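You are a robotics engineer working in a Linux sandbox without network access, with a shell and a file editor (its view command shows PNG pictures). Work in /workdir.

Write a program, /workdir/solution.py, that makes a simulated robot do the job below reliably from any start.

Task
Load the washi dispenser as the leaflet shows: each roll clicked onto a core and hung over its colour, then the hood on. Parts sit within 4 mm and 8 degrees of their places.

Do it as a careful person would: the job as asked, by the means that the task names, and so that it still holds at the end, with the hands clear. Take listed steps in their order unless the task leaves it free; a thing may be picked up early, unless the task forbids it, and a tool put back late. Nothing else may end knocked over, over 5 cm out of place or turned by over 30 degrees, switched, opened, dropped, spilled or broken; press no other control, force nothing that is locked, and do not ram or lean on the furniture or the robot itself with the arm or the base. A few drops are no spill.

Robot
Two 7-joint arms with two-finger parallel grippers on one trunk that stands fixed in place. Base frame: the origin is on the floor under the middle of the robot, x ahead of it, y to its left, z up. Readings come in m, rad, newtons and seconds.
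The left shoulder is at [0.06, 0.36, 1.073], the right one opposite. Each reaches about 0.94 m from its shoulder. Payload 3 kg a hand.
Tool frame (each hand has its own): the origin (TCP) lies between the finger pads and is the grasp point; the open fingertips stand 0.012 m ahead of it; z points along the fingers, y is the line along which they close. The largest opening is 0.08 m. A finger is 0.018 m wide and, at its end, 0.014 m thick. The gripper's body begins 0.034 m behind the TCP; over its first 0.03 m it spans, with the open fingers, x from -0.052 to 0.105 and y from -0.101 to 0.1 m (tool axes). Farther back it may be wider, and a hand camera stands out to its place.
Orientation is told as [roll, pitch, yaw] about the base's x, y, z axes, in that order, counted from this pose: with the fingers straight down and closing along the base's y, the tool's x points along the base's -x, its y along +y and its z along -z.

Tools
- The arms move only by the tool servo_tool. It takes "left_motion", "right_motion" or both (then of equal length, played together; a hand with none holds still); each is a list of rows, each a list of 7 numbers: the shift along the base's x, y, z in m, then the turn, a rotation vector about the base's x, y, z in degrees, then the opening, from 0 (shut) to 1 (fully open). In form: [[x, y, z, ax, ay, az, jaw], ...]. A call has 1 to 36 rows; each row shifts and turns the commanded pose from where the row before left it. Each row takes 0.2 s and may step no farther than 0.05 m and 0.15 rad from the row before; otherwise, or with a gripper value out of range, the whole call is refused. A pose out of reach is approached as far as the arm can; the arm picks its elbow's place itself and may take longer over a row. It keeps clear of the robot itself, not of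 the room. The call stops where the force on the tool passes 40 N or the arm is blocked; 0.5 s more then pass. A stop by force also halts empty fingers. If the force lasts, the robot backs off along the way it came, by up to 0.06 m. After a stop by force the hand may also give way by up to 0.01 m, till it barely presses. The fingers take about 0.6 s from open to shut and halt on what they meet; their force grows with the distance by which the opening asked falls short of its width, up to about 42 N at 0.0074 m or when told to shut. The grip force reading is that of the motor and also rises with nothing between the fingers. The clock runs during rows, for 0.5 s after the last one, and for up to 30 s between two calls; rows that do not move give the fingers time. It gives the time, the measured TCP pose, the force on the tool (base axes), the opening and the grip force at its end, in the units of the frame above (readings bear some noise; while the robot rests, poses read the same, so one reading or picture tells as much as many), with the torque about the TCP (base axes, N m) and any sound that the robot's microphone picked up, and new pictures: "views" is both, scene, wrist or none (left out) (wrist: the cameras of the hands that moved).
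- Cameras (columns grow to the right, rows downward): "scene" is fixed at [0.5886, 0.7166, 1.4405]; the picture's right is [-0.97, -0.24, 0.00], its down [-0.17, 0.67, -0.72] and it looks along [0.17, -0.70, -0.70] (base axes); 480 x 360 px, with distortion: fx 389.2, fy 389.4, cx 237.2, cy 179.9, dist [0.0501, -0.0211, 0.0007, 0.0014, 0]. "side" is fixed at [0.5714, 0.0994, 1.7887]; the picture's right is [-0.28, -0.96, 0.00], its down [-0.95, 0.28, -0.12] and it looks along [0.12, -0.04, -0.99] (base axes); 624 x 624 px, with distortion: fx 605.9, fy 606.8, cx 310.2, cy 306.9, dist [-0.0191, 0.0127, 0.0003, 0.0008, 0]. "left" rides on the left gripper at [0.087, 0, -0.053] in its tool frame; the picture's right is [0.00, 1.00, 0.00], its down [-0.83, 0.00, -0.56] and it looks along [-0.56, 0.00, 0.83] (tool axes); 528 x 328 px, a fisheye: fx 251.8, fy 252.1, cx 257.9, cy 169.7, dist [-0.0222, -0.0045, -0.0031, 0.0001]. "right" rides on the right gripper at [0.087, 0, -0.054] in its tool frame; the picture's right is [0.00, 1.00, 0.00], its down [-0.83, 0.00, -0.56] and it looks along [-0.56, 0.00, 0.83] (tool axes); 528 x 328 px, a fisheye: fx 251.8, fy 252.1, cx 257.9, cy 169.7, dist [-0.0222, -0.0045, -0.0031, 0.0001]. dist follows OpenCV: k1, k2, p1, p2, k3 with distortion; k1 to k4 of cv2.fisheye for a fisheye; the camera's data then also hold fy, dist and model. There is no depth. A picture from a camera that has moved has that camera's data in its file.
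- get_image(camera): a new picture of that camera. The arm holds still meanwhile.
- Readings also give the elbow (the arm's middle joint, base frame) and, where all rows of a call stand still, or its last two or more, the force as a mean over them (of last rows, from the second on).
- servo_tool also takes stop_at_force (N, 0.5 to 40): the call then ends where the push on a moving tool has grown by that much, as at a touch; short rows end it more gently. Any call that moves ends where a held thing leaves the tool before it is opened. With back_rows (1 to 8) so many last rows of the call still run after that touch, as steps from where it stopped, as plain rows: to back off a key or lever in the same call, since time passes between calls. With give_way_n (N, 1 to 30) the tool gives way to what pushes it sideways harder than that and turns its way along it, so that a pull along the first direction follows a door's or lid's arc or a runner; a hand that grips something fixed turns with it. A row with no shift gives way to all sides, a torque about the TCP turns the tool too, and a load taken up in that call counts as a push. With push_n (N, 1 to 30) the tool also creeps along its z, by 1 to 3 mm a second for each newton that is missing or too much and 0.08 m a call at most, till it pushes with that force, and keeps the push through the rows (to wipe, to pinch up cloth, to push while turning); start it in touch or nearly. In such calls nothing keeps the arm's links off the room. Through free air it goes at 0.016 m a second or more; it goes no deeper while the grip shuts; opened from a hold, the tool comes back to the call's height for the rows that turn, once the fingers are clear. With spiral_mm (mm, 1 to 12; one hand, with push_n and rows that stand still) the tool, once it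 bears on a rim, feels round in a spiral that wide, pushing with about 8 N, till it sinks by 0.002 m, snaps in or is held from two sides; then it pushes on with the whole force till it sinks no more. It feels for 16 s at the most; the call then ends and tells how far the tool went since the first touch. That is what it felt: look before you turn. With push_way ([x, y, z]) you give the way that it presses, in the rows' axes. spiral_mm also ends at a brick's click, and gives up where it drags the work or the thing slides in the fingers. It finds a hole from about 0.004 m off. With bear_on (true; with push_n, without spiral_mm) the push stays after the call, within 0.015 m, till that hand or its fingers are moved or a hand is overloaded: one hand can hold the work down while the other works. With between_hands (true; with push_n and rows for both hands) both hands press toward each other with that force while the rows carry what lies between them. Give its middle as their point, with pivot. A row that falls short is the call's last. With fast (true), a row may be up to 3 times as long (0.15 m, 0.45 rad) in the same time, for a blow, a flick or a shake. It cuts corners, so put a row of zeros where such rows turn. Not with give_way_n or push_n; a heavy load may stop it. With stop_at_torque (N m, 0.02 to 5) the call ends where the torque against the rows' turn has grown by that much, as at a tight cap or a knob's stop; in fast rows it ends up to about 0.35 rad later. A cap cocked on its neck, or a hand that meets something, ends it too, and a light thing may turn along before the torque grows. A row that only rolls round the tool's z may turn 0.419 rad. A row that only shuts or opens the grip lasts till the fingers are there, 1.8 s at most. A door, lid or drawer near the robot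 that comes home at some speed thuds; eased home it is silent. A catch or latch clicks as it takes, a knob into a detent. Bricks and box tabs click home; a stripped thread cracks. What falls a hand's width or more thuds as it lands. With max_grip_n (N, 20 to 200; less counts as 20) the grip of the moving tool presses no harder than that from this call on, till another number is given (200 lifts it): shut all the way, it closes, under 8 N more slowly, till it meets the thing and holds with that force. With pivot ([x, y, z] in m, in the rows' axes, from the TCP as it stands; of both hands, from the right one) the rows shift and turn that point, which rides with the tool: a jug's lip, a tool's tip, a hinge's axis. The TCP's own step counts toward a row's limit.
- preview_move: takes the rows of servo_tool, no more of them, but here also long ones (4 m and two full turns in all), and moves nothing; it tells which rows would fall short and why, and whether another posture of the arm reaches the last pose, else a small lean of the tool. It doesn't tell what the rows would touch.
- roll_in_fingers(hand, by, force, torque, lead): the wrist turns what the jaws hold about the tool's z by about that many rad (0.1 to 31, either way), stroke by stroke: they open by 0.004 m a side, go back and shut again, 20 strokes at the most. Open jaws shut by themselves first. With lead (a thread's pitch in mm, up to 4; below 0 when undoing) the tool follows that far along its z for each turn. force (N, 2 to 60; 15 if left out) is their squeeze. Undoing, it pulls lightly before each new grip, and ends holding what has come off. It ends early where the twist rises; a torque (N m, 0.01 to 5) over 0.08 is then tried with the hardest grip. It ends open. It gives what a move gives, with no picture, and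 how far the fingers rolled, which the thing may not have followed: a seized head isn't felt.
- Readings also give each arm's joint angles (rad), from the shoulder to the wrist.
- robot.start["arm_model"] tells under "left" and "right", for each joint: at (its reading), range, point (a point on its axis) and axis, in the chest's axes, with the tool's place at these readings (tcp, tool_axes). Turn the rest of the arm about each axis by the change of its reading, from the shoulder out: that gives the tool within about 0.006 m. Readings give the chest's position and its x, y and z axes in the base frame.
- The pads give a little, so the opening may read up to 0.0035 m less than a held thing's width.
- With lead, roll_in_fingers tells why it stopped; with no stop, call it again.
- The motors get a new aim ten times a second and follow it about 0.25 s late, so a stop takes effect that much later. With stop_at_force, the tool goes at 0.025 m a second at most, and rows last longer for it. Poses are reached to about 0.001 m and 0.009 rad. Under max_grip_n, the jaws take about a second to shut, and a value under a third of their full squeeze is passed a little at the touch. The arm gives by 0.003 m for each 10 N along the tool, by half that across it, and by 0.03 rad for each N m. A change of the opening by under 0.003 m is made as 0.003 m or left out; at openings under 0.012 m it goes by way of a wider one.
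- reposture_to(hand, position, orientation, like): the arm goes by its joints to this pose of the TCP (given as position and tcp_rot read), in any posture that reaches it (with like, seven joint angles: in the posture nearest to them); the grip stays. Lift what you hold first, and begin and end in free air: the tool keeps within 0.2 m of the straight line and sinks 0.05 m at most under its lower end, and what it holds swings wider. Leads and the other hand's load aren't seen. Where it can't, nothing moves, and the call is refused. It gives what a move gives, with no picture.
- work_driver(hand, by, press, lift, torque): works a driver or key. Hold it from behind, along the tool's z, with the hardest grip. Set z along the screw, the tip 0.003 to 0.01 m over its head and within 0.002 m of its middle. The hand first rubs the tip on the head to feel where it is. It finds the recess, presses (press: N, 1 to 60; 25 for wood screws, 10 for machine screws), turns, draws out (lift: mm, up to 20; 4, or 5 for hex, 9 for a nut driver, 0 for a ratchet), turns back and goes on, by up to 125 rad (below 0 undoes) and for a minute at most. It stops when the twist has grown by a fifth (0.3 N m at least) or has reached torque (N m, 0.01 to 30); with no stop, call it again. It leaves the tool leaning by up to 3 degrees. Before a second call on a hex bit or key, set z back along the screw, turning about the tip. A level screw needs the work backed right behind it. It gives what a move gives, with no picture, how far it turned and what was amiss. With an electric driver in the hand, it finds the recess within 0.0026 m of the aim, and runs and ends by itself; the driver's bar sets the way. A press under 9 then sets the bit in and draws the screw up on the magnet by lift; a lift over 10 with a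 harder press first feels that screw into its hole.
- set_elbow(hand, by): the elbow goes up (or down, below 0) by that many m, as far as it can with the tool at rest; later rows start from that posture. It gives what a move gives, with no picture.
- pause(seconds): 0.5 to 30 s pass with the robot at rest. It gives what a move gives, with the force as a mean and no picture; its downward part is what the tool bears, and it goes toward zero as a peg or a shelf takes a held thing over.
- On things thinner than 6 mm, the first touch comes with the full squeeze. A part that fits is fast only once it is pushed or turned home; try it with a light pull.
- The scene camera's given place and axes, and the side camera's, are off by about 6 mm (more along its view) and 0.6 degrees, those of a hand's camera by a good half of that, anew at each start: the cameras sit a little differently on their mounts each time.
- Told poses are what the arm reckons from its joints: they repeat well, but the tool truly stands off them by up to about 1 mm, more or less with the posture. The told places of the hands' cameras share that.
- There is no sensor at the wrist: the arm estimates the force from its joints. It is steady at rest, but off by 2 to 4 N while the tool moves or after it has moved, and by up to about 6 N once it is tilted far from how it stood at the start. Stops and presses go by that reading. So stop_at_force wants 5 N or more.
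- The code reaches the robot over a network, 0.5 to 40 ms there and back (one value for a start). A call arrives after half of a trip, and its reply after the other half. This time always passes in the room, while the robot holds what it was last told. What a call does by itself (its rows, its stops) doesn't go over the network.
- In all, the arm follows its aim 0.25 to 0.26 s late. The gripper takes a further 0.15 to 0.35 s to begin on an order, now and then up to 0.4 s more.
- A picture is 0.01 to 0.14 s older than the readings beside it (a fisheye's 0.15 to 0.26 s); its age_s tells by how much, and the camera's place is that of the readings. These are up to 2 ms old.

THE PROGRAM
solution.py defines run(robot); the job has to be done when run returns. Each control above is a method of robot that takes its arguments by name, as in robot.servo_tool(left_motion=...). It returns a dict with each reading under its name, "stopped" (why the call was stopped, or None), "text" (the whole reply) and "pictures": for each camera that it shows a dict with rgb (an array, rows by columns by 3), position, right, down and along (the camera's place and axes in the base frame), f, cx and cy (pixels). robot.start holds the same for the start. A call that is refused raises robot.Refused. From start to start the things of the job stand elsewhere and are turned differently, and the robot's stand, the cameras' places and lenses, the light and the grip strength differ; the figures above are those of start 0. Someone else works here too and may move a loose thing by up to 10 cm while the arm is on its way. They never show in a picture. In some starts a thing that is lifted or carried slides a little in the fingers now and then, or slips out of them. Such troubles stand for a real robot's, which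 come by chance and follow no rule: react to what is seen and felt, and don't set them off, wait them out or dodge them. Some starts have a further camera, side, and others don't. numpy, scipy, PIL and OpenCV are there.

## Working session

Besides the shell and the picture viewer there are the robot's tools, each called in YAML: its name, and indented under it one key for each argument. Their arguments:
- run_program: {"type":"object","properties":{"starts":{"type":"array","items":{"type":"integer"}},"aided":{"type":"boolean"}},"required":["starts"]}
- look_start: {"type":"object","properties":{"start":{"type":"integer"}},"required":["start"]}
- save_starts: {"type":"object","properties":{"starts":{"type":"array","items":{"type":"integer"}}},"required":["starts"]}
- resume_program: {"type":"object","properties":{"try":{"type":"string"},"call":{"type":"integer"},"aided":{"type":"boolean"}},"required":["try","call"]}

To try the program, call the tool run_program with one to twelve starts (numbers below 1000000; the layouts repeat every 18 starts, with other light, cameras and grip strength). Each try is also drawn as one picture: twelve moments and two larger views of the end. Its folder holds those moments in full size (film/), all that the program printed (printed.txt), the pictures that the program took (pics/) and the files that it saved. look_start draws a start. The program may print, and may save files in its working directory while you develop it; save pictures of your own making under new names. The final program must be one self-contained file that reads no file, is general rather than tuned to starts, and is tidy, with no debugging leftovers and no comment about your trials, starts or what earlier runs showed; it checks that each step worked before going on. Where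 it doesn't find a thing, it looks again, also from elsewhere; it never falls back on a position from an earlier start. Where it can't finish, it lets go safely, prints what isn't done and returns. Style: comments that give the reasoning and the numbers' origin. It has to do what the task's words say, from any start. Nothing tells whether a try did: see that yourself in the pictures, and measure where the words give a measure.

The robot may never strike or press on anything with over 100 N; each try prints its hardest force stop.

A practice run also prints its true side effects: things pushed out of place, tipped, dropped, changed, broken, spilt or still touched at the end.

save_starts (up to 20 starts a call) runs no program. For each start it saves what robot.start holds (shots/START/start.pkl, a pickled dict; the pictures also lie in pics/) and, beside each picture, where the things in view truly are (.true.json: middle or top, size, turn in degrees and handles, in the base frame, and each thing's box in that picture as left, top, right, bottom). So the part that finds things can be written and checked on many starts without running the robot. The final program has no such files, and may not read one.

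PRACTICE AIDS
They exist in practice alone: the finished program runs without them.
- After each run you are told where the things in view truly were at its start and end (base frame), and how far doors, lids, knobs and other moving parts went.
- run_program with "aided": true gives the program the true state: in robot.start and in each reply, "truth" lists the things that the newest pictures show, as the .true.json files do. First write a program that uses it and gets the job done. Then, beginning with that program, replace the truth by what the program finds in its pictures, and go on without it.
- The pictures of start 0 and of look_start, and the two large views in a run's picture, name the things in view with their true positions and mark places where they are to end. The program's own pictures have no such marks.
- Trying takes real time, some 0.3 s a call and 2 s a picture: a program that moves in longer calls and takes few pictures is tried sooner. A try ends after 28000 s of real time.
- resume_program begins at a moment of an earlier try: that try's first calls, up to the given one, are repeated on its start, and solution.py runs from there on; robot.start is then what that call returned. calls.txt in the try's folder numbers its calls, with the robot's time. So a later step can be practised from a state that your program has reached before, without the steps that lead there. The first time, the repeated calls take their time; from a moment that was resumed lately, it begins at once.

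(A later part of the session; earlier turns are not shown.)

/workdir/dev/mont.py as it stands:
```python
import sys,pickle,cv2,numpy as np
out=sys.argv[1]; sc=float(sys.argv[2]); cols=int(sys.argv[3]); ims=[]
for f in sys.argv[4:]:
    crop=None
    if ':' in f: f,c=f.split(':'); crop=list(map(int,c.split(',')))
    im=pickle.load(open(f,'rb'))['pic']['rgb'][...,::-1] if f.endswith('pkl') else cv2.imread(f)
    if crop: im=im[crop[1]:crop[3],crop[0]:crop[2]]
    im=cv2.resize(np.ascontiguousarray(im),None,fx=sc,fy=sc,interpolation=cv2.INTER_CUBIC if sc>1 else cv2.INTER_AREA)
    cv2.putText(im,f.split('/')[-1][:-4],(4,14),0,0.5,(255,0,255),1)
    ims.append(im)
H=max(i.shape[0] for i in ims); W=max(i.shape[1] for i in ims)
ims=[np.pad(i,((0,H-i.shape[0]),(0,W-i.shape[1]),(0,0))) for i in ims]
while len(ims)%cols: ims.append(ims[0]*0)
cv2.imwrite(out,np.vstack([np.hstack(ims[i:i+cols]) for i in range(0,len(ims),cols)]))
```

run_program:
  starts: [0,15]
  aided: true

```text
start 0: the program ran to its end; ended at 58 s after 54 calls; force stops 1, the hardest at 40 N; side effects: none; picture: runs/005_start0/film.png
truly, at the start (base frame, m): tape core middle [0.69, 0.24, 0.79], turned 90.0 degrees; tape core middle [0.69, 0.318, 0.79], turned 90.0 degrees; tape core middle [0.69, 0.396, 0.79], turned 90.0 degrees; tape core middle [0.78, 0.24, 0.79], turned 90.0 degrees; tape core middle [0.78, 0.318, 0.79], turned 90.0 degrees; tape core middle [0.78, 0.396, 0.79], turned 90.0 degrees; dust hood middle [0.878, 0.101, 0.788], turned 58.0 degrees; red washi roll middle [0.855, -0.088, 0.756], turned 124.0 degrees; orange washi roll middle [0.674, -0.352, 0.747], turned -109.0 degrees; yellow washi roll middle [0.776, -0.146, 0.756], turned -117.0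 degrees; green washi roll middle [0.78, -0.246, 0.756], turned 90.0 degrees; blue washi roll middle [0.598, -0.209, 0.756], turned -77.0 degrees; purple washi roll middle [0.64, -0.013, 0.756], turned 176.0 degrees; washi dispenser middle [0.74, 0.075, 0.772], turned -90.0 degrees; loading board middle [0.74, 0.075, 0.76], turned -90.0 degrees
truly, at the end (base frame, m): tape core middle [0.69, 0.24, 0.79], turned 90.0 degrees; tape core middle [0.69, 0.318, 0.79], turned 90.0 degrees; tape core middle [0.69, 0.396, 0.79], turned 90.0 degrees; tape core middle [0.78, 0.24, 0.79], turned 90.0 degrees; tape core middle [0.78, 0.318, 0.79], turned 90.0 degrees; tape core middle [0.78, 0.396, 0.79], turned 90.0 degrees; dust hood middle [0.74, 0.075, 0.795], turned 90.0 degrees; red washi roll middle [0.855, -0.088, 0.756], turned 124.0 degrees; orange washi roll middle [0.674, -0.352, 0.747], turned -109.0 degrees; yellow washi roll middle [0.776, -0.146, 0.756], turned -117.0 degrees; green washi roll middle [0.78, -0.246, 0.756], turned 90.0 degrees; blue washi roll middle [0.598, -0.209, 0.756], turned -77.0 degrees; purple washi roll middle [0.64, -0.013, 0.756], turned 176.0 degrees; washi dispenser middle [0.74, 0.075, 0.772], turned -90.0 degrees; loading board middle [0.74, 0.075, 0.76], turned -90.0 degrees
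 0.57  0.96] ['stops so far: 1, the hardest at 40 N']
{'name': 'dust hood', 'centre': [0.741, 0.075, 0.866], 'size': [0.205, 0.066, 0.079], 'yaw': 90.0, 'tilt': 0, 'foot_top_z': [0.826, 0.905]}
go left [0.739 0.075 0.899] err [ 0.1  0.  -0.2] [ 0.    0.54 -0.03] F [-1.0, -0.2, 0.5] T [0.03, 0.06, 0.03] w 0.0192 q [ 0.57  0.66 -0.18  1.66 -0.28  0.56  0.96] ['stops so far: 1, the hardest at 40 N']
[{'name': 'dust hood', 'centre': [0.74, 0.075, 0.866], 'size': [0.205, 0.066, 0.079], 'yaw': 90.0, 'tilt': 0, 'foot_top_z': [0.826, 0.905]}]
go left [0.739 0.075 0.844] err [ 0.6  0.2 -0.5] [0.05 0.55 0.1 ] F [-1.0, 0.6, 0.4] T [-0.07, 0.1, 0.03] w 0.0192 q [ 0.58  0.77 -0.18  1.64 -0.28  0.48  0.99] ['stops so far: 1, the hardest at 40 N']
[{'name': 'dust hood', 'centre': [0.74, 0.075, 0.81], 'size': [0.205, 0.066, 0.079], 'yaw': 90.0, 'tilt': 0, 'foot_top_z': [0.771, 0.85]}]
go left [0.739 0.075 0.816] err [ 0.5 -0.2 12.8] [0.02 0.3  0.06] F [-2.1, 0.3, 1.2] T [-0.07, -0.01, 0.03] w 0.0192 q [ 0.58  0.8  -0.19  1.63 -0.28  0.46  1.  ] ['stops so far: 1, the hardest at 40 N', "stopped in row 1 (left hand): the force on the tool changed by as much as was asked; the commanded pose now lies on the row's line, as far along as the tool got"]
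[{'name': 'dust hood', 'centre': [0.74, 0.075, 0.795], 'size': [0.205, 0.066, 0.079], 'yaw': 90.0, 'tilt': 0, 'foot_top_z': [0.756, 0.835]}]
grip left [0.739  0.075  0.8288] err [ 0.5 -0.2 -0. ] [0.02 0.3  0.06] F [-1.8, 0.2, 1.7] T [-0.06, 0.02, 0.04] w 0.0402 q [ 0.58  0.8  -0.19  1.64 -0.28  0.46  1.  ] ['stops so far: 1, the hardest at 40 N']
go left [0.739 0.075 0.896] err [-0.2  0.1 -0.4] [0.02 0.3  0.06] F [-1.1, 0.5, 1.2] T [-0.09, 0.03, -0.01] w 0.0402 q [ 0.58  0.67 -0.18  1.66 -0.27  0.56  0.96] ['stops so far: 1, the hardest at 40 N']
[{'name': 'dust hood', 'centre': [0.74, 0.075, 0.795], 'size': [0.205, 0.066, 0.079], 'yaw': 90.0, 'tilt': 0, 'foot_top_z': [0.756, 0.835]}] [{'name': 'washi dispenser', 'centre': [0.74, 0.075, 0.772], 'size': [0.213, 0.074, 0.047], 'yaw': -90.0, 'tilt': 0, 'foot_top_z': [0.749, 0.796]}]
go left [0.619 0.075 0.856] err [-0.5 -0.2  0. ] [0.   0.26 0.  ] F [-1.2, 1.4, 0.7] T [0.01, 0.12, -0.15] w 0.0402 q [ 0.89  0.52 -0.47  2.18 -0.63  0.04  1.15] ['stops so far: 1, the hardest at 40 N']
go left [0.619 0.175 1.016] err [-0.1  0.3  0.3] [0.11 0.17 0.11] F [-0.2, 0.9, 0.2] T [-0.12, -0.12, -0.09] w 0.0402 q [ 0.29  0.18  0.03  1.99 -0.01  0.98  0.33] ['stops so far: 1, the hardest at 40 N']

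start 15: the program ran to its end; ended at 68 s after 59 calls; force stops 0; side effects: none; picture: runs/005_start15/film.png
truly, at the start (base frame, m): tape core middle [0.59, 0.24, 0.79], turned 90.0 degrees; tape core middle [0.59, 0.318, 0.79], turned 90.0 degrees; tape core middle [0.59, 0.396, 0.79], turned 90.0 degrees; tape core middle [0.68, 0.24, 0.79], turned 90.0 degrees; tape core middle [0.68, 0.318, 0.79], turned 90.0 degrees; tape core middle [0.68, 0.396, 0.79], turned 90.0 degrees; dust hood middle [0.537, 0.088, 0.788], turned 99.0 degrees; red washi roll middle [0.788, -0.089, 0.756], turned 92.0 degrees; orange washi roll middle [0.841, -0.192, 0.747], turned 99.0 degrees; yellow washi roll middle [0.531, -0.251, 0.756], turned 46.0 degrees; green washi roll middle [0.68, -0.246, 0.756], turned 90.0 degrees; blue washi roll middle [0.67, -0.158, 0.756], turned -50.0 degrees; purple washi roll middle [0.611, -0.082, 0.756], turned -118.0 degrees; washi dispenser middle [0.64, 0.075, 0.772], turned -90.0 degrees; loading board middle [0.64, 0.075, 0.76], turned -90.0 degrees
truly, at the end (base frame, m): tape core middle [0.59, 0.24, 0.79], turned 90.0 degrees; tape core middle [0.59, 0.318, 0.79], turned 90.0 degrees; tape core middle [0.59, 0.396, 0.79], turned 90.0 degrees; tape core middle [0.68, 0.24, 0.79], turned 90.0 degrees; tape core middle [0.68, 0.318, 0.79], turned 90.0 degrees; tape core middle [0.68, 0.396, 0.79], turned 90.0 degrees; dust hood middle [0.641, 0.075, 0.795], turned 90.0 degrees; red washi roll middle [0.788, -0.089, 0.756], turned 92.0 degrees; orange washi roll middle [0.841, -0.192, 0.747], turned 99.0 degrees; yellow washi roll middle [0.531, -0.251, 0.756], turned 46.0 degrees; green washi roll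 middle [0.68, -0.246, 0.756], turned 90.0 degrees; blue washi roll middle [0.67, -0.158, 0.756], turned -50.0 degrees; purple washi roll middle [0.611, -0.082, 0.756], turned -119.0 degrees; washi dispenser middle [0.64, 0.075, 0.772], turned -90.0 degrees; loading board middle [0.64, 0.075, 0.76], turned -90.0 degrees
 0.32] 
{'name': 'dust hood', 'centre': [0.537, 0.089, 0.865], 'size': [0.205, 0.066, 0.079], 'yaw': 99.0, 'tilt': 0, 'foot_top_z': [0.826, 0.905]}
go left [0.64  0.075 0.899] err [ 0.4  0.1 -0.5] [ 0.11 -0.02 -0.17] F [-0.3, 0.6, -1.7] T [-0.03, -0.11, -0.04] w 0.0191 q [ 0.93  0.57 -0.53  1.82  0.37  0.85  0.07] 
{'name': 'dust hood', 'centre': [0.64, 0.075, 0.865], 'size': [0.205, 0.066, 0.079], 'yaw': 90.0, 'tilt': 0, 'foot_top_z': [0.825, 0.905]}
go left [0.64  0.075 0.899] err [ 0.4  0.1 -0.5] [ 0.11 -0.02 -0.17] F [-0.2, 0.5, -1.7] T [-0.02, -0.1, -0.04] w 0.0191 q [ 0.93  0.57 -0.53  1.82  0.37  0.85  0.07] 
[{'name': 'dust hood', 'centre': [0.64, 0.075, 0.865], 'size': [0.205, 0.066, 0.079], 'yaw': 90.0, 'tilt': 0, 'foot_top_z': [0.825, 0.905]}]
go left [0.64  0.075 0.844] err [-0.1 -0.3 -0.4] [ 0.11 -0.02 -0.17] F [-1.0, -0.1, -0.5] T [0.0, 0.11, 0.07] w 0.0191 q [ 0.89  0.66 -0.47  1.82  0.42  0.76  0.04] 
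[{'name': 'dust hood', 'centre': [0.64, 0.075, 0.81], 'size': [0.205, 0.066, 0.079], 'yaw': 90.0, 'tilt': 0, 'foot_top_z': [0.77, 0.85]}]
go left [0.64  0.075 0.816] err [ 0.4 -0.3 12.9] [ 0.    0.   -0.17] F [-1.1, -0.9, 3.9] T [0.31, 0.2, 0.04] w 0.0191 q [ 0.9   0.7  -0.48  1.81  0.45  0.74  0.02] ["stopped in row 1 (left hand): the force on the tool changed by as much as was asked; the commanded pose now lies on the row's line, as far along as the tool got"]
[{'name': 'dust hood', 'centre': [0.641, 0.075, 0.795], 'size': [0.205, 0.066, 0.079], 'yaw': 90.0, 'tilt': 0, 'foot_top_z': [0.756, 0.835]}]
grip left [0.64   0.075  0.8289] err [ 0.4 -0.4 -0. ] [ 0.    0.   -0.17] F [-0.5, -1.1, 1.3] T [0.06, 0.2, -0.07] w 0.0399 q [ 0.9   0.7  -0.48  1.81  0.45  0.74  0.02] 
go left [0.64  0.075 0.896] err [ 0.8 -0.6  0.2] [ 0.    0.   -0.11] F [-0.3, -0.1, -0.1] T [-0.1, 0.08, -0.23] w 0.0399 q [ 0.93  0.57 -0.52  1.82  0.37  0.85  0.07] 
[{'name': 'dust hood', 'centre': [0.641, 0.075, 0.795], 'size': [0.205, 0.066, 0.079], 'yaw': 90.0, 'tilt': 0, 'foot_top_z': [0.756, 0.835]}] [{'name': 'washi dispenser', 'centre': [0.64, 0.075, 0.772], 'size': [0.213, 0.074, 0.047], 'yaw': -90.0, 'tilt': 0, 'foot_top_z': [0.749, 0.796]}]
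go left [0.52  0.075 0.856] err [ 0.3 -0.3 -0.5] [ 0.05  0.21 -0.26] F [-1.7, 0.7, 2.9] T [0.08, 0.22, -0.12] w 0.0399 q [ 1.49  0.5  -0.79  2.49  0.31 -0.09  0.52] 
go left [0.52  0.175 1.016] err [ 0.1  0.3 -0.1] [ 0.06 -0.   -0.11] F [0.6, 0.2, 0.3] T [-0.07, 0.06, -0.1] w 0.0399 q [ 2.3   0.24 -1.94  2.31  0.28  0.94  0.18]
```

```bash
cd /workdir && cut -c1-250 runs/005_start0/printed.txt | head -50; cut -c1-200 runs/005_start15/printed.txt | sed -n 1,42p
```

```text
{'name': 'dust hood', 'centre': [0.878, 0.101, 0.788], 'size': [0.205, 0.066, 0.079], 'yaw': 58.0, 'tilt': 0, 'foot_top_z': [0.749, 0.828]}
go right [ 0.38 -0.33  1.05] err [-0.5  0.5  0. ] [ 0.   -0.11  0.11] F [-0.9, 0.3, -0.5] T [-0.07, -0.06, 0.06] w 0.08 q [ 0.15 -0.72 -0.06  2.78 -0.04  1.08  0.13] 
go left [0.62 0.15 0.95] err [ 0.2 -0.5 -0.4] [ 0.11  0.23 -0.11] F [0.0, -0.4, -0.2] T [-0.1, -0.03, -0.15] w 0.08 q [ 0.19  0.3   0.17  2.01 -0.07  0.85  0.4 ] 
pause left [0.62 0.15 0.95] err [ 0.2 -0.1 -0.4] [ 0.    0.11 -0.11] F [0.2, -0.3, -1.0] T [-0.05, -0.04, -0.16] w 0.08 q [ 0.19  0.3   0.17  2.01 -0.07  0.84  0.4 ] 
pause left [0.62 0.15 0.95] err [ 0.1 -0.1 -0.4] [0.   0.11 0.  ] F [0.1, -0.4, -1.0] T [-0.07, -0.04, -0.15] w 0.08 q [ 0.19  0.3   0.17  2.01 -0.07  0.84  0.4 ] 
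pause left [0.62 0.15 0.95] err [ 0.1 -0.1 -0.4] [ 0.    0.11 -0.11] F [0.1, -0.3, -1.0] T [-0.06, -0.04, -0.16] w 0.08 q [ 0.19  0.3   0.17  2.01 -0.07  0.84  0.4 ] 
pause left [0.62 0.15 0.95] err [ 0.1 -0.1 -0.4] [ 0.    0.11 -0.11] F [0.1, -0.3, -1.0] T [-0.06, -0.04, -0.13] w 0.08 q [ 0.19  0.3   0.17  2.01 -0.07  0.84  0.4 ] 
go left [0.6205 0.15   0.95  ] err [-0.3 -0.1 -0.4] [ 0.    0.11 -0.11] F [0.1, -0.3, -1.0] T [-0.07, -0.03, -0.17] w 0.08 q [ 0.19  0.3   0.17  2.01 -0.07  0.84  0.4 ] 
pause left [0.6205 0.15   0.95  ] err [-0.4 -0.1 -0.4] [ 0.    0.11 -0.11] F [0.1, -0.4, -1.0] T [-0.08, -0.05, -0.15] w 0.08 q [ 0.19  0.3   0.17  2.01 -0.07  0.84  0.4 ] 
go left [0.621 0.15  0.95 ] err [ 0.   0.5 -0.5] [ 0.    0.11 -0.11] F [0.2, -0.2, -0.4] T [-0.09, -0.03, -0.18] w 0.08 q [ 0.19  0.3   0.17  2.01 -0.07  0.84  0.4 ] 
pause left [0.621 0.15  0.95 ] err [ 0.   0.4 -0.5] [ 0.    0.11 -0.11] F [0.2, -0.2, -0.5] T [-0.09, -0.05, -0.17] w 0.08 q [ 0.19  0.3   0.17  2.01 -0.07  0.84  0.4 ] 
go left [0.622 0.15  0.95 ] err [ 0.3 -0.7 -0.6] [ 0.    0.11 -0.11] F [0.2, 0.2, -0.5] T [-0.15, 0.0, -0.12] w 0.08 q [ 0.19  0.3   0.17  2.   -0.07  0.84  0.4 ] 
pause left [0.622 0.15  0.95 ] err [ 0.2 -0.7 -0.5] [ 0.    0.11 -0.11] F [0.1, 0.2, -0.4] T [-0.14, -0.01, -0.13] w 0.08 q [ 0.19  0.3   0.17  2.   -0.07  0.84  0.4 ] 
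go left [0.622  0.1505 0.95  ] err [ 0.1  0.  -0.5] [ 0.    0.11 -0.11] F [-0.1, 0.0, -0.5] T [-0.1, -0.05, -0.14] w 0.08 q [ 0.19  0.3   0.17  2.   -0.07  0.84  0.4 ] 
pause left [0.622  0.1505 0.95  ] err [ 0.1 -0.1 -0.5] [ 0.    0.11 -0.11] F [-0.1, 0.0, -0.4] T [-0.09, -0.05, -0.12] w 0.08 q [ 0.19  0.3   0.17  2.   -0.07  0.84  0.4 ] 
go left [0.622  0.1515 0.95  ] err [-0.3  0.2 -0.6] [ 0.    0.11 -0.11] F [-0.6, 0.5, -0.4] T [-0.14, -0.13, -0.12] w 0.08 q [ 0.19  0.3   0.17  2.01 -0.07  0.84  0.4 ] 
pause left [0.622  0.1515 0.95  ] err [-0.4  0.1 -0.6] [ 0.    0.11 -0.11] F [-0.7, 0.5, -0.4] T [-0.15, -0.12, -0.1] w 0.08 q [ 0.19  0.3   0.17  2.01 -0.07  0.84  0.4 ] 
go left [0.622 0.151 0.95 ] err [-0.2 -0.6 -0.6] [ 0.    0.11 -0.11] F [-0.4, 0.8, -0.7] T [-0.2, -0.09, -0.12] w 0.08 q [ 0.19  0.3   0.17  2.   -0.07  0.84  0.4 ] 
pause left [0.622 0.151 0.95 ] err [-0.2 -0.6 -0.6] [ 0.    0.11 -0.11] F [-0.5, 0.8, -0.7] T [-0.2, -0.09, -0.12] w 0.08 q [ 0.19  0.3   0.17  2.   -0.07  0.84  0.4 ] 
go left [0.62  0.151 0.95 ] err [ 0.9  0.2 -0.5] [-0.06  0.11 -0.11] F [-1.2, 0.8, -0.5] T [-0.14, -0.19, -0.13] w 0.08 q [ 0.19  0.3   0.17  2.01 -0.06  0.84  0.4 ] 
pause left [0.62  0.151 0.95 ] err [ 0.9  0.2 -0.5] [ 0.    0.11 -0.11] F [-1.2, 0.8, -0.6] T [-0.15, -0.2, -0.14] w 0.08 q [ 0.19  0.3   0.17  2.01 -0.06  0.84  0.4 ] 
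go left [0.62  0.151 0.949] err [-0.2  0.1 -0.5] [ 0.    0.11 -0.11] F [-0.9, 0.8, -0.7] T [-0.12, -0.14, -0.1] w 0.08 q [ 0.19  0.3   0.17  2.01 -0.07  0.84  0.4 ] 
pause left [0.62  0.151 0.949] err [-0.2  0.1 -0.5] [ 0.    0.11 -0.11] F [-0.9, 0.8, -0.7] T [-0.13, -0.15, -0.1] w 0.08 q [ 0.19  0.3   0.17  2.01 -0.06  0.84  0.4 ] 
go left [0.62  0.151 0.929] err [ 0.1 -0.3  0.2] [-0.06  0.11  0.  ] F [0.6, -0.6, 1.6] T [0.01, 0.11, 0.0] w 0.08 q [ 0.2   0.33  0.17  2.02 -0.07  0.8   0.41] 
pause left [0.62  0.151 0.929] err [ 0.2 -0.2  0. ] [0.   0.11 0.  ] F [0.7, -0.4, 1.3] T [-0.02, 0.1, 0.03] w 0.08 q [ 0.2   0.33  0.17  2.02 -0.07  0.8   0.41] 
go left [0.66 0.2  0.93] err [-0.2 -0.4 -0.3] [-0.06  0.11 -0.11] F [1.7, 0.4, 0.9] T [-0.1, 0.3, 0.04] w 0.08 q [ 0.13  0.39  0.14  1.93 -0.07  0.83  0.3 ] 
pause left [0.66 0.2  0.93] err [-0.2 -0.3 -0.2] [-0.06  0.11 -0.11] F [1.7, 0.4, 0.9] T [-0.11, 0.28, 0.04] w 0.08 q [ 0.13  0.39  0.14  1.93 -0.07  0.83  0.3 ] 
go left [0.818 0.101 0.959] err [ 0.6  0.  -0.1] [ 0.03  0.11 -0.01] F [-1.7, 1.6, 1.1] T [-0.21, -0.04, -0.1] w 0.08 q [ 0.22  0.74  0.14  1.39 -0.2   0.64  0.18] 
go left [0.858 0.101 0.899] err [ 0.   0.  -0.4] [-0.   -0.   -0.01] F [-1.1, 1.3, 1.4] T [-0.03, 0.02, -0.03] w 0.08 q [ 0.23  0.98  0.13  1.13 -0.19  0.66  0.15] 
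go left [0.878 0.101 0.854] err [ 0.2  0.3 -0.5] [-0.   -0.   -0.01] F [-1.0, 0.9, 1.4] T [-0.09, 0.12, -0.12] w 0.08 q [ 0.24  1.16  0.13  0.91 -0.19  0.7   0.13] 
go left [0.878 0.101 0.822] err [-0.5  0.6  0. ] [-0.12  0.15 -0.08] F [-0.3, 1.5, 1.2] T [-0.13, 0.15, -0.08] w 0.046 q [ 0.24  1.23  0.13  0.87 -0.19  0.67  0.12] ['stops so far: 1, the hardest at 40 N', 'stopped in row 3 (left hand): the force on 
grip left [0.878 0.101 0.822] err [-0.5  0.6 -0.1] [-0.06  0.19 -0.05] F [0.0, 1.6, 0.1] T [-0.29, 0.08, -0.07] w 0.0192 q [ 0.24  1.23  0.12  0.87 -0.19  0.67  0.12] ['stops so far: 1, the hardest at 40 N']
[{'name': 'dust hood', 'centre': [0.878, 0.101, 0.789], 'size': [0.205, 0.066, 0.079], 'yaw': 58.0, 'tilt': 0, 'foot_top_z': [0.749, 0.828]}]
go left [0.878 0.101 0.849] err [-0.3  0.4  0.2] [-0.06  0.19 -0.05] F [-0.6, 2.0, -0.2] T [-0.17, 0.02, -0.19] w 0.0192 q [ 0.24  1.17  0.13  0.91 -0.18  0.69  0.12] ['stops so far: 1, the hardest at 40 N']
[{'name': 'dust hood', 'centre': [0.879, 0.101, 0.816], 'size': [0.205, 0.066, 0.079], 'yaw': 58.0, 'tilt': 0, 'foot_top_z': [0.776, 0.855]}]
go left [0.878 0.101 0.899] err [ 0.   0.2 -0.6] [-0.06  0.19 -0.05] F [-0.6, 1.4, 0.7] T [-0.08, 0.14, -0.14] w 0.0192 q [ 0.24  1.08  0.13  0.94 -0.18  0.75  0.12] ['stops so far: 1, the hardest at 40 N']
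{'name': 'dust hood', 'centre': [0.879, 0.101, 0.865], 'size': [0.205, 0.066, 0.079], 'yaw': 58.0, 'tilt': 0, 'foot_top_z': [0.826, 0.905]}
go left [0.74  0.075 0.899] err [-0.2  0.3 -0.1] [ 0.    0.54 -0.03] F [-0.9, 0.2, 0.4] T [-0.02, 0.05, -0.03] w 0.0192 q [ 0.57  0.67 -0.18  1.66 -0.27  0.57  0.96] ['stops so far: 1, the hardest at 40 N']
{'name': 'dust hood', 'centre': [0.741, 0.075, 0.866], 'size': [0.205, 0.066, 0.079], 'yaw': 90.0, 'tilt': 0, 'foot_top_z': [0.826, 0.905]}
go left [0.739 0.075 0.899] err [ 0.1  0.  -0.2] [ 0.    0.54 -0.03] F [-1.0, -0.2, 0.5] T [0.03, 0.06, 0.03] w 0.0192 q [ 0.57  0.66 -0.18  1.66 -0.28  0.56  0.96] ['stops so far: 1, the hardest at 40 N']
[{'name': 'dust hood', 'centre': [0.74, 0.075, 0.866], 'size': [0.205, 0.066, 0.079], 'yaw': 90.0, 'tilt': 0, 'foot_top_z': [0.826, 0.905]}]
go left [0.739 0.075 0.844] err [ 0.6  0.2 -0.5] [0.05 0.55 0.1 ] F [-1.0, 0.6, 0.4] T [-0.07, 0.1, 0.03] w 0.0192 q [ 0.58  0.77 -0.18  1.64 -0.28  0.48  0.99] ['stops so far: 1, the hardest at 40 N']
[{'name': 'dust hood', 'centre': [0.74, 0.075, 0.81], 'size': [0.205, 0.066, 0.079], 'yaw': 90.0, 'tilt': 0, 'foot_top_z': [0.771, 0.85]}]
go left [0.739 0.075 0.816] err [ 0.5 -0.2 12.8] [0.02 0.3  0.06] F [-2.1, 0.3, 1.2] T [-0.07, -0.01, 0.03] w 0.0192 q [ 0.58  0.8  -0.19  1.63 -0.28  0.46  1.  ] ['stops so far: 1, the hardest at 40 N', "stopped in row 1 (left hand): the force on th
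[{'name': 'dust hood', 'centre': [0.74, 0.075, 0.795], 'size': [0.205, 0.066, 0.079], 'yaw': 90.0, 'tilt': 0, 'foot_top_z': [0.756, 0.835]}]
grip left [0.739  0.075  0.8288] err [ 0.5 -0.2 -0. ] [0.02 0.3  0.06] F [-1.8, 0.2, 1.7] T [-0.06, 0.02, 0.04] w 0.0402 q [ 0.58  0.8  -0.19  1.64 -0.28  0.46  1.  ] ['stops so far: 1, the hardest at 40 N']
go left [0.739 0.075 0.896] err [-0.2  0.1 -0.4] [0.02 0.3  0.06] F [-1.1, 0.5, 1.2] T [-0.09, 0.03, -0.01] w 0.0402 q [ 0.58  0.67 -0.18  1.66 -0.27  0.56  0.96] ['stops so far: 1, the hardest at 40 N']
[{'name': 'dust hood', 'centre': [0.74, 0.075, 0.795], 'size': [0.205, 0.066, 0.079], 'yaw': 90.0, 'tilt': 0, 'foot_top_z': [0.756, 0.835]}] [{'name': 'washi dispenser', 'centre': [0.74, 0.075, 0.772], 'size': [0.213, 0.074, 0.047], 'yaw': -90.0, 'ti
go left [0.619 0.075 0.856] err [-0.5 -0.2  0. ] [0.   0.26 0.  ] F [-1.2, 1.4, 0.7] T [0.01, 0.12, -0.15] w 0.0402 q [ 0.89  0.52 -0.47  2.18 -0.63  0.04  1.15] ['stops so far: 1, the hardest at 40 N']
go left [0.619 0.175 1.016] err [-0.1  0.3  0.3] [0.11 0.17 0.11] F [-0.2, 0.9, 0.2] T [-0.12, -0.12, -0.09] w 0.0402 q [ 0.29  0.18  0.03  1.99 -0.01  0.98  0.33] ['stops so far: 1, the hardest at 40 N']
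{'name': 'dust hood', 'centre': [0.537, 0.088, 0.788], 'size': [0.205, 0.066, 0.079], 'yaw': 99.0, 'tilt': 0, 'foot_top_z': [0.749, 0.828]}
go right [ 0.38 -0.33  1.05] err [0.4 0.7 0.7] [0. 0. 0.] F [-1.8, -0.3, 0.3] T [-0.04, -0.18, -0.11] w 0.0799 q [ 0.16 -0.71 -0.06  2.77 -0.05  1.08  0.14] 
go left [0.62 0.15 0.95] err [ 0.  -0.1  0.5] [0.11 0.   0.  ] F [0.3, 0.3, 0.6] T [0.0, 0.21, -0.19] w 0.0799 q [ 0.22  0.29  0.14  2.01 -0.06  0.84  0.4 ] 
pause left [0.62 0.15 0.95] err [-0.2  0.1 -0.7] [0. 0. 0.] F [0.5, 0.0, 0.3] T [0.08, 0.22, 0.0] w 0.0799 q [ 0.22  0.29  0.14  2.01 -0.06  0.84  0.4 ] 
pause left [0.62 0.15 0.95] err [-0.1  0.1 -0.6] [0. 0. 0.] F [0.6, 0.0, 0.4] T [0.08, 0.23, 0.01] w 0.0799 q [ 0.22  0.29  0.14  2.01 -0.06  0.84  0.4 ] 
pause left [0.62 0.15 0.95] err [-0.1  0.1 -0.6] [0. 0. 0.] F [0.7, -0.1, 0.3] T [0.09, 0.24, 0.0] w 0.0799 q [ 0.22  0.29  0.14  2.01 -0.06  0.84  0.4 ] 
pause left [0.62 0.15 0.95] err [-0.1  0.1 -0.6] [0. 0. 0.] F [0.6, -0.1, 0.3] T [0.09, 0.24, 0.01] w 0.0799 q [ 0.22  0.29  0.14  2.01 -0.06  0.84  0.4 ] 
go left [0.6205 0.15   0.95  ] err [-0.6  0.1 -0.6] [0. 0. 0.] F [0.5, -0.1, 0.3] T [0.08, 0.22, 0.0] w 0.0799 q [ 0.22  0.29  0.14  2.01 -0.06  0.84  0.4 ] 
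pause left [0.6205 0.15   0.95  ] err [-0.6  0.1 -0.6] [0. 0. 0.] F [0.6, 0.0, 0.3] T [0.08, 0.24, 0.01] w 0.0799 q [ 0.22  0.29  0.14  2.01 -0.06  0.84  0.4 ] 
go left [0.621 0.15  0.95 ] err [ 0.   0.4 -0.8] [0. 0. 0.] F [-0.1, -0.2, 0.1] T [0.18, 0.2, -0.1] w 0.0799 q [ 0.22  0.3   0.14  2.01 -0.06  0.84  0.39] 
pause left [0.621 0.15  0.95 ] err [ 0.4 -0.2 -0.8] [0. 0. 0.] F [0.2, 0.1, 0.1] T [0.08, 0.28, -0.12] w 0.0799 q [ 0.22  0.3   0.14  2.01 -0.06  0.84  0.4 ] 
go left [0.622 0.15  0.95 ] err [ 0.   0.5 -0.5] [0. 0. 0.] F [-0.1, -0.2, -0.2] T [0.12, 0.27, -0.05] w 0.0799 q [ 0.22  0.3   0.14  2.   -0.06  0.84  0.39] 
pause left [0.622 0.15  0.95 ] err [ 0.   0.4 -0.5] [0. 0. 0.] F [-0.1, -0.2, -0.1] T [0.11, 0.27, -0.05] w 0.0799 q [ 0.22  0.3   0.14  2.01 -0.06  0.84  0.39] 
go left [0.622  0.1505 0.95  ] err [ 0.  -0.1 -0.5] [0. 0. 0.] F [-0.1, -0.2, -0.1] T [0.11, 0.27, -0.05] w 0.0799 q [ 0.22  0.3   0.14  2.01 -0.06  0.84  0.39] 
pause left [0.622  0.1505 0.95  ] err [ 0.  -0.1 -0.5] [0. 0. 0.] F [0.0, -0.3, -0.2] T [0.12, 0.27, -0.05] w 0.0799 q [ 0.22  0.3   0.14  2.01 -0.06  0.84  0.39] 
go left [0.622  0.1515 0.95  ] err [-0.3 -0.1 -0.8] [0. 0. 0.] F [0.2, -0.4, -0.2] T [0.25, 0.21, 0.02] w 0.0799 q [ 0.22  0.3   0.14  2.01 -0.06  0.84  0.39] 
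pause left [0.622  0.1515 0.95  ] err [-0.4 -0.2 -0.8] [0. 0. 0.] F [0.1, -0.5, -0.1] T [0.26, 0.2, 0.02] w 0.0799 q [ 0.22  0.3   0.14  2.01 -0.06  0.84  0.39] 
go left [0.622 0.151 0.95 ] err [-0.4  0.3 -0.8] [0. 0. 0.] F [0.1, -0.4, -0.1] T [0.25, 0.19, 0.01] w 0.0799 q [ 0.22  0.3   0.14  2.01 -0.06  0.84  0.39] 
pause left [0.622 0.151 0.95 ] err [-0.4  0.4 -0.8] [0. 0. 0.] F [0.1, -0.6, -0.1] T [0.26, 0.2, 0.01] w 0.0799 q [ 0.22  0.3   0.14  2.01 -0.06  0.84  0.39] 
go left [0.62  0.151 0.95 ] err [ 0.4 -0.3 -0.9] [ 0.    0.   -0.11] F [0.5, -0.1, 0.0] T [0.14, 0.3, 0.02] w 0.0799 q [ 0.22  0.29  0.14  2.01 -0.06  0.84  0.39] 
pause left [0.62  0.151 0.95 ] err [ 0.4 -0.3 -0.8] [0. 0. 0.] F [0.6, 0.0, 0.1] T [0.14, 0.32, 0.01] w 0.0799 q [ 0.22  0.29  0.14  2.01 -0.06  0.84  0.39] 
go left [0.62  0.151 0.949] err [ 0.4 -0.3  0.2] [0. 0. 0.] F [0.6, 0.0, 0.0] T [0.14, 0.31, 0.02] w 0.0799 q [ 0.22  0.29  0.14  2.01 -0.06  0.84  0.39] 
pause left [0.62  0.151 0.949] err [ 0.4 -0.3  0.2] [0. 0. 0.] F [0.7, -0.1, 0.0] T [0.14, 0.32, 0.02] w 0.0799 q [ 0.22  0.29  0.14  2.01 -0.06  0.84  0.39] 
go left [0.62  0.151 0.929] err [ 0.2  0.4 -0.9] [0. 0. 0.] F [-0.7, 0.5, 1.1] T [-0.1, -0.12, 0.12] w 0.0799 q [ 0.22  0.33  0.14  2.03 -0.06  0.79  0.4 ] 
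pause left [0.62  0.151 0.929] err [ 0.2  0.4 -0.8] [0. 0. 0.] F [-0.7, 0.6, 1.0] T [-0.13, -0.13, 0.12] w 0.0799 q [ 0.22  0.33  0.14  2.03 -0.06  0.79  0.4 ] 
go left [0.66 0.2  0.93] err [ 0.1  0.4 -0.6] [0. 0. 0.] F [-0.9, -0.3, -0.1] T [0.09, -0.12, 0.01] w 0.0799 q [ 0.16  0.38  0.11  1.93 -0.06  0.83  0.3 ] 
pause left [0.66 0.2  0.93] err [ 0.1  0.4 -0.6] [0. 0. 0.] F [-0.8, -0.4, -0.1] T [0.08, -0.1, 0.01] w 0.0799 q [ 0.16  0.38  0.11  1.93 -0.06  0.83  0.3 ] 
go left [0.477 0.088 0.959] err [ 0.1 -0.3 -0.3] [0. 0. 0.] F [-0.1, 0.7, 0.1] T [0.02, 0.16, -0.16] w 0.0799 q [ 0.33  0.01  0.25  2.37 -0.    0.76  0.58] 
go left [0.517 0.088 0.899] err [-0.2 -0.1 -1. ] [ 0.    0.   -0.11] F [-0.1, 0.9, 0.2] T [-0.11, 0.03, -0.12] w 0.0799 q [ 0.32  0.22  0.22  2.29 -0.08  0.64  0.59] 
go left [0.537 0.088 0.899] err [ 0.1 -0.4 -0.5] [0.11 0.02 0.13] F [-1.1, -0.2, 0.6] T [0.02, -0.07, 0.04] w 0.0799 q [ 0.13  0.28  0.38  2.22 -0.17  0.67 -0.76] 
go left [0.437 0.088 0.859] err [-0.1 -0.4  0.2] [ 0.   -0.02  0.  ] F [-1.0, 1.2, 1.9] T [0.03, 0.24, -0.35] w 0.0799 q [ 1.9   0.45 -1.1   2.73  0.09 -0.15  0.82] 
go left [0.537 0.088 0.899] err [-0.1 -0.6 -0.4] [ 0.11 -0.   -0.17] F [-0.7, 0.6, 0.2] T [-0.06, -0.01, -0.06] w 0.0799 q [ 1.15  0.32 -0.63  2.22  0.29  0.69  0.31] 
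go left [0.537 0.088 0.854] err [-0.6  0.3 -0.2] [ 0.11 -0.06 -0.17] F [1.2, 1.4, 0.0] T [-0.25, 0.21, -0.05] w 0.0799 q [ 1.09  0.42 -0.56  2.22  0.38  0.6   0.25] 
go left [0.537 0.088 0.822] err [ 0.3  0.2 -0.1] [ 0.11 -0.06 -0.17] F [-0.5, 0.1, 0.8] T [-0.09, 0.01, -0.09] w 0.0399 q [ 1.04  0.49 -0.5   2.2   0.44  0.55  0.21] 
grip left [0.537 0.088 0.822] err [ 0.2  0.1 -0.1] [ 0.11 -0.06 -0.17] F [-0.5, -0.1, 0.8] T [0.05, -0.14, -0.14] w 0.0191 q [ 1.04  0.49 -0.5   2.2   0.44  0.55  0.21] 
[{'name': 'dust hood', 'centre': [0.537, 0.089, 0.789], 'size': [0.205, 0.066, 0.079], 'yaw': 99.0, 'tilt': 0, 'foot_top_z': [0.749, 0.828]}]
go left [0.537 0.088 0.849] err [ 0.1  0.1 -0.1] [ 0.11 -0.06 -0.17] F [0.0, 0.5, -1.7] T [0.08, 0.16, -0.03] w 0.0191 q [ 1.08  0.43 -0.54  2.21  0.39  0.59  0.25] 
[{'name': 'dust hood', 'centre': [0.537, 0.088, 0.815], 'size': [0.205, 0.066, 0.079], 'yaw': 99.0, 'tilt': 0, 'foot_top_z': [0.776, 0.855]}]
go left [0.537 0.088 0.899] err [ 0.5  0.2 -0.1] [ 0.11 -0.06 -0.17] F [0.5, 0.9, -2.1] T [-0.04, 0.0, -0.08] w 0.0191 q [ 1.12  0.31 -0.6   2.22  0.27  0.69  0.32] 
{'name': 'dust hood', 'centre': [0.537, 0.089, 0.865], 'size': [0.205, 0.066, 0.079], 'yaw': 99.0, 'tilt': 0, 'foot_top_z': [0.826, 0.905]}
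go left [0.64  0.075 0.899] err [ 0.4  0.1 -0.5] [ 0.11 -0.02 -0.17] F [-0.3, 0.6, -1.7] T [-0.03, -0.11, -0.04] w 0.0191 q [ 0.93  0.57 -0.53  1.82  0.37  0.85  0.07] 
{'name': 'dust hood', 'centre': [0.64, 0.075, 0.865], 'size': [0.205, 0.066, 0.079], 'yaw': 90.0, 'tilt': 0, 'foot_top_z': [0.825, 0.905]}
```

```bash
cd /workdir && R=runs/005_start15; python3 dev/mont.py v/m.png 1 3 $R/h1.pkl $R/h2.pkl $R/h2b.pkl $R/h2c.pkl $R/h3.pkl $R/h4.pkl $R/h7.pkl $R/h9.pkl $R/h10.pkl $R/h11.pkl $R/h12.pkl $R/h13.pkl; R=runs/005_start0;  python3 dev/mont.py v/m2.png 1 3 $R/h1.pkl $R/h2.pkl $R/h3.pkl $R/h4.pkl $R/h7.pkl $R/h9.pkl $R/h10.pkl $R/h12.pkl $R/h13.pkl
```

```text
(no output)
```

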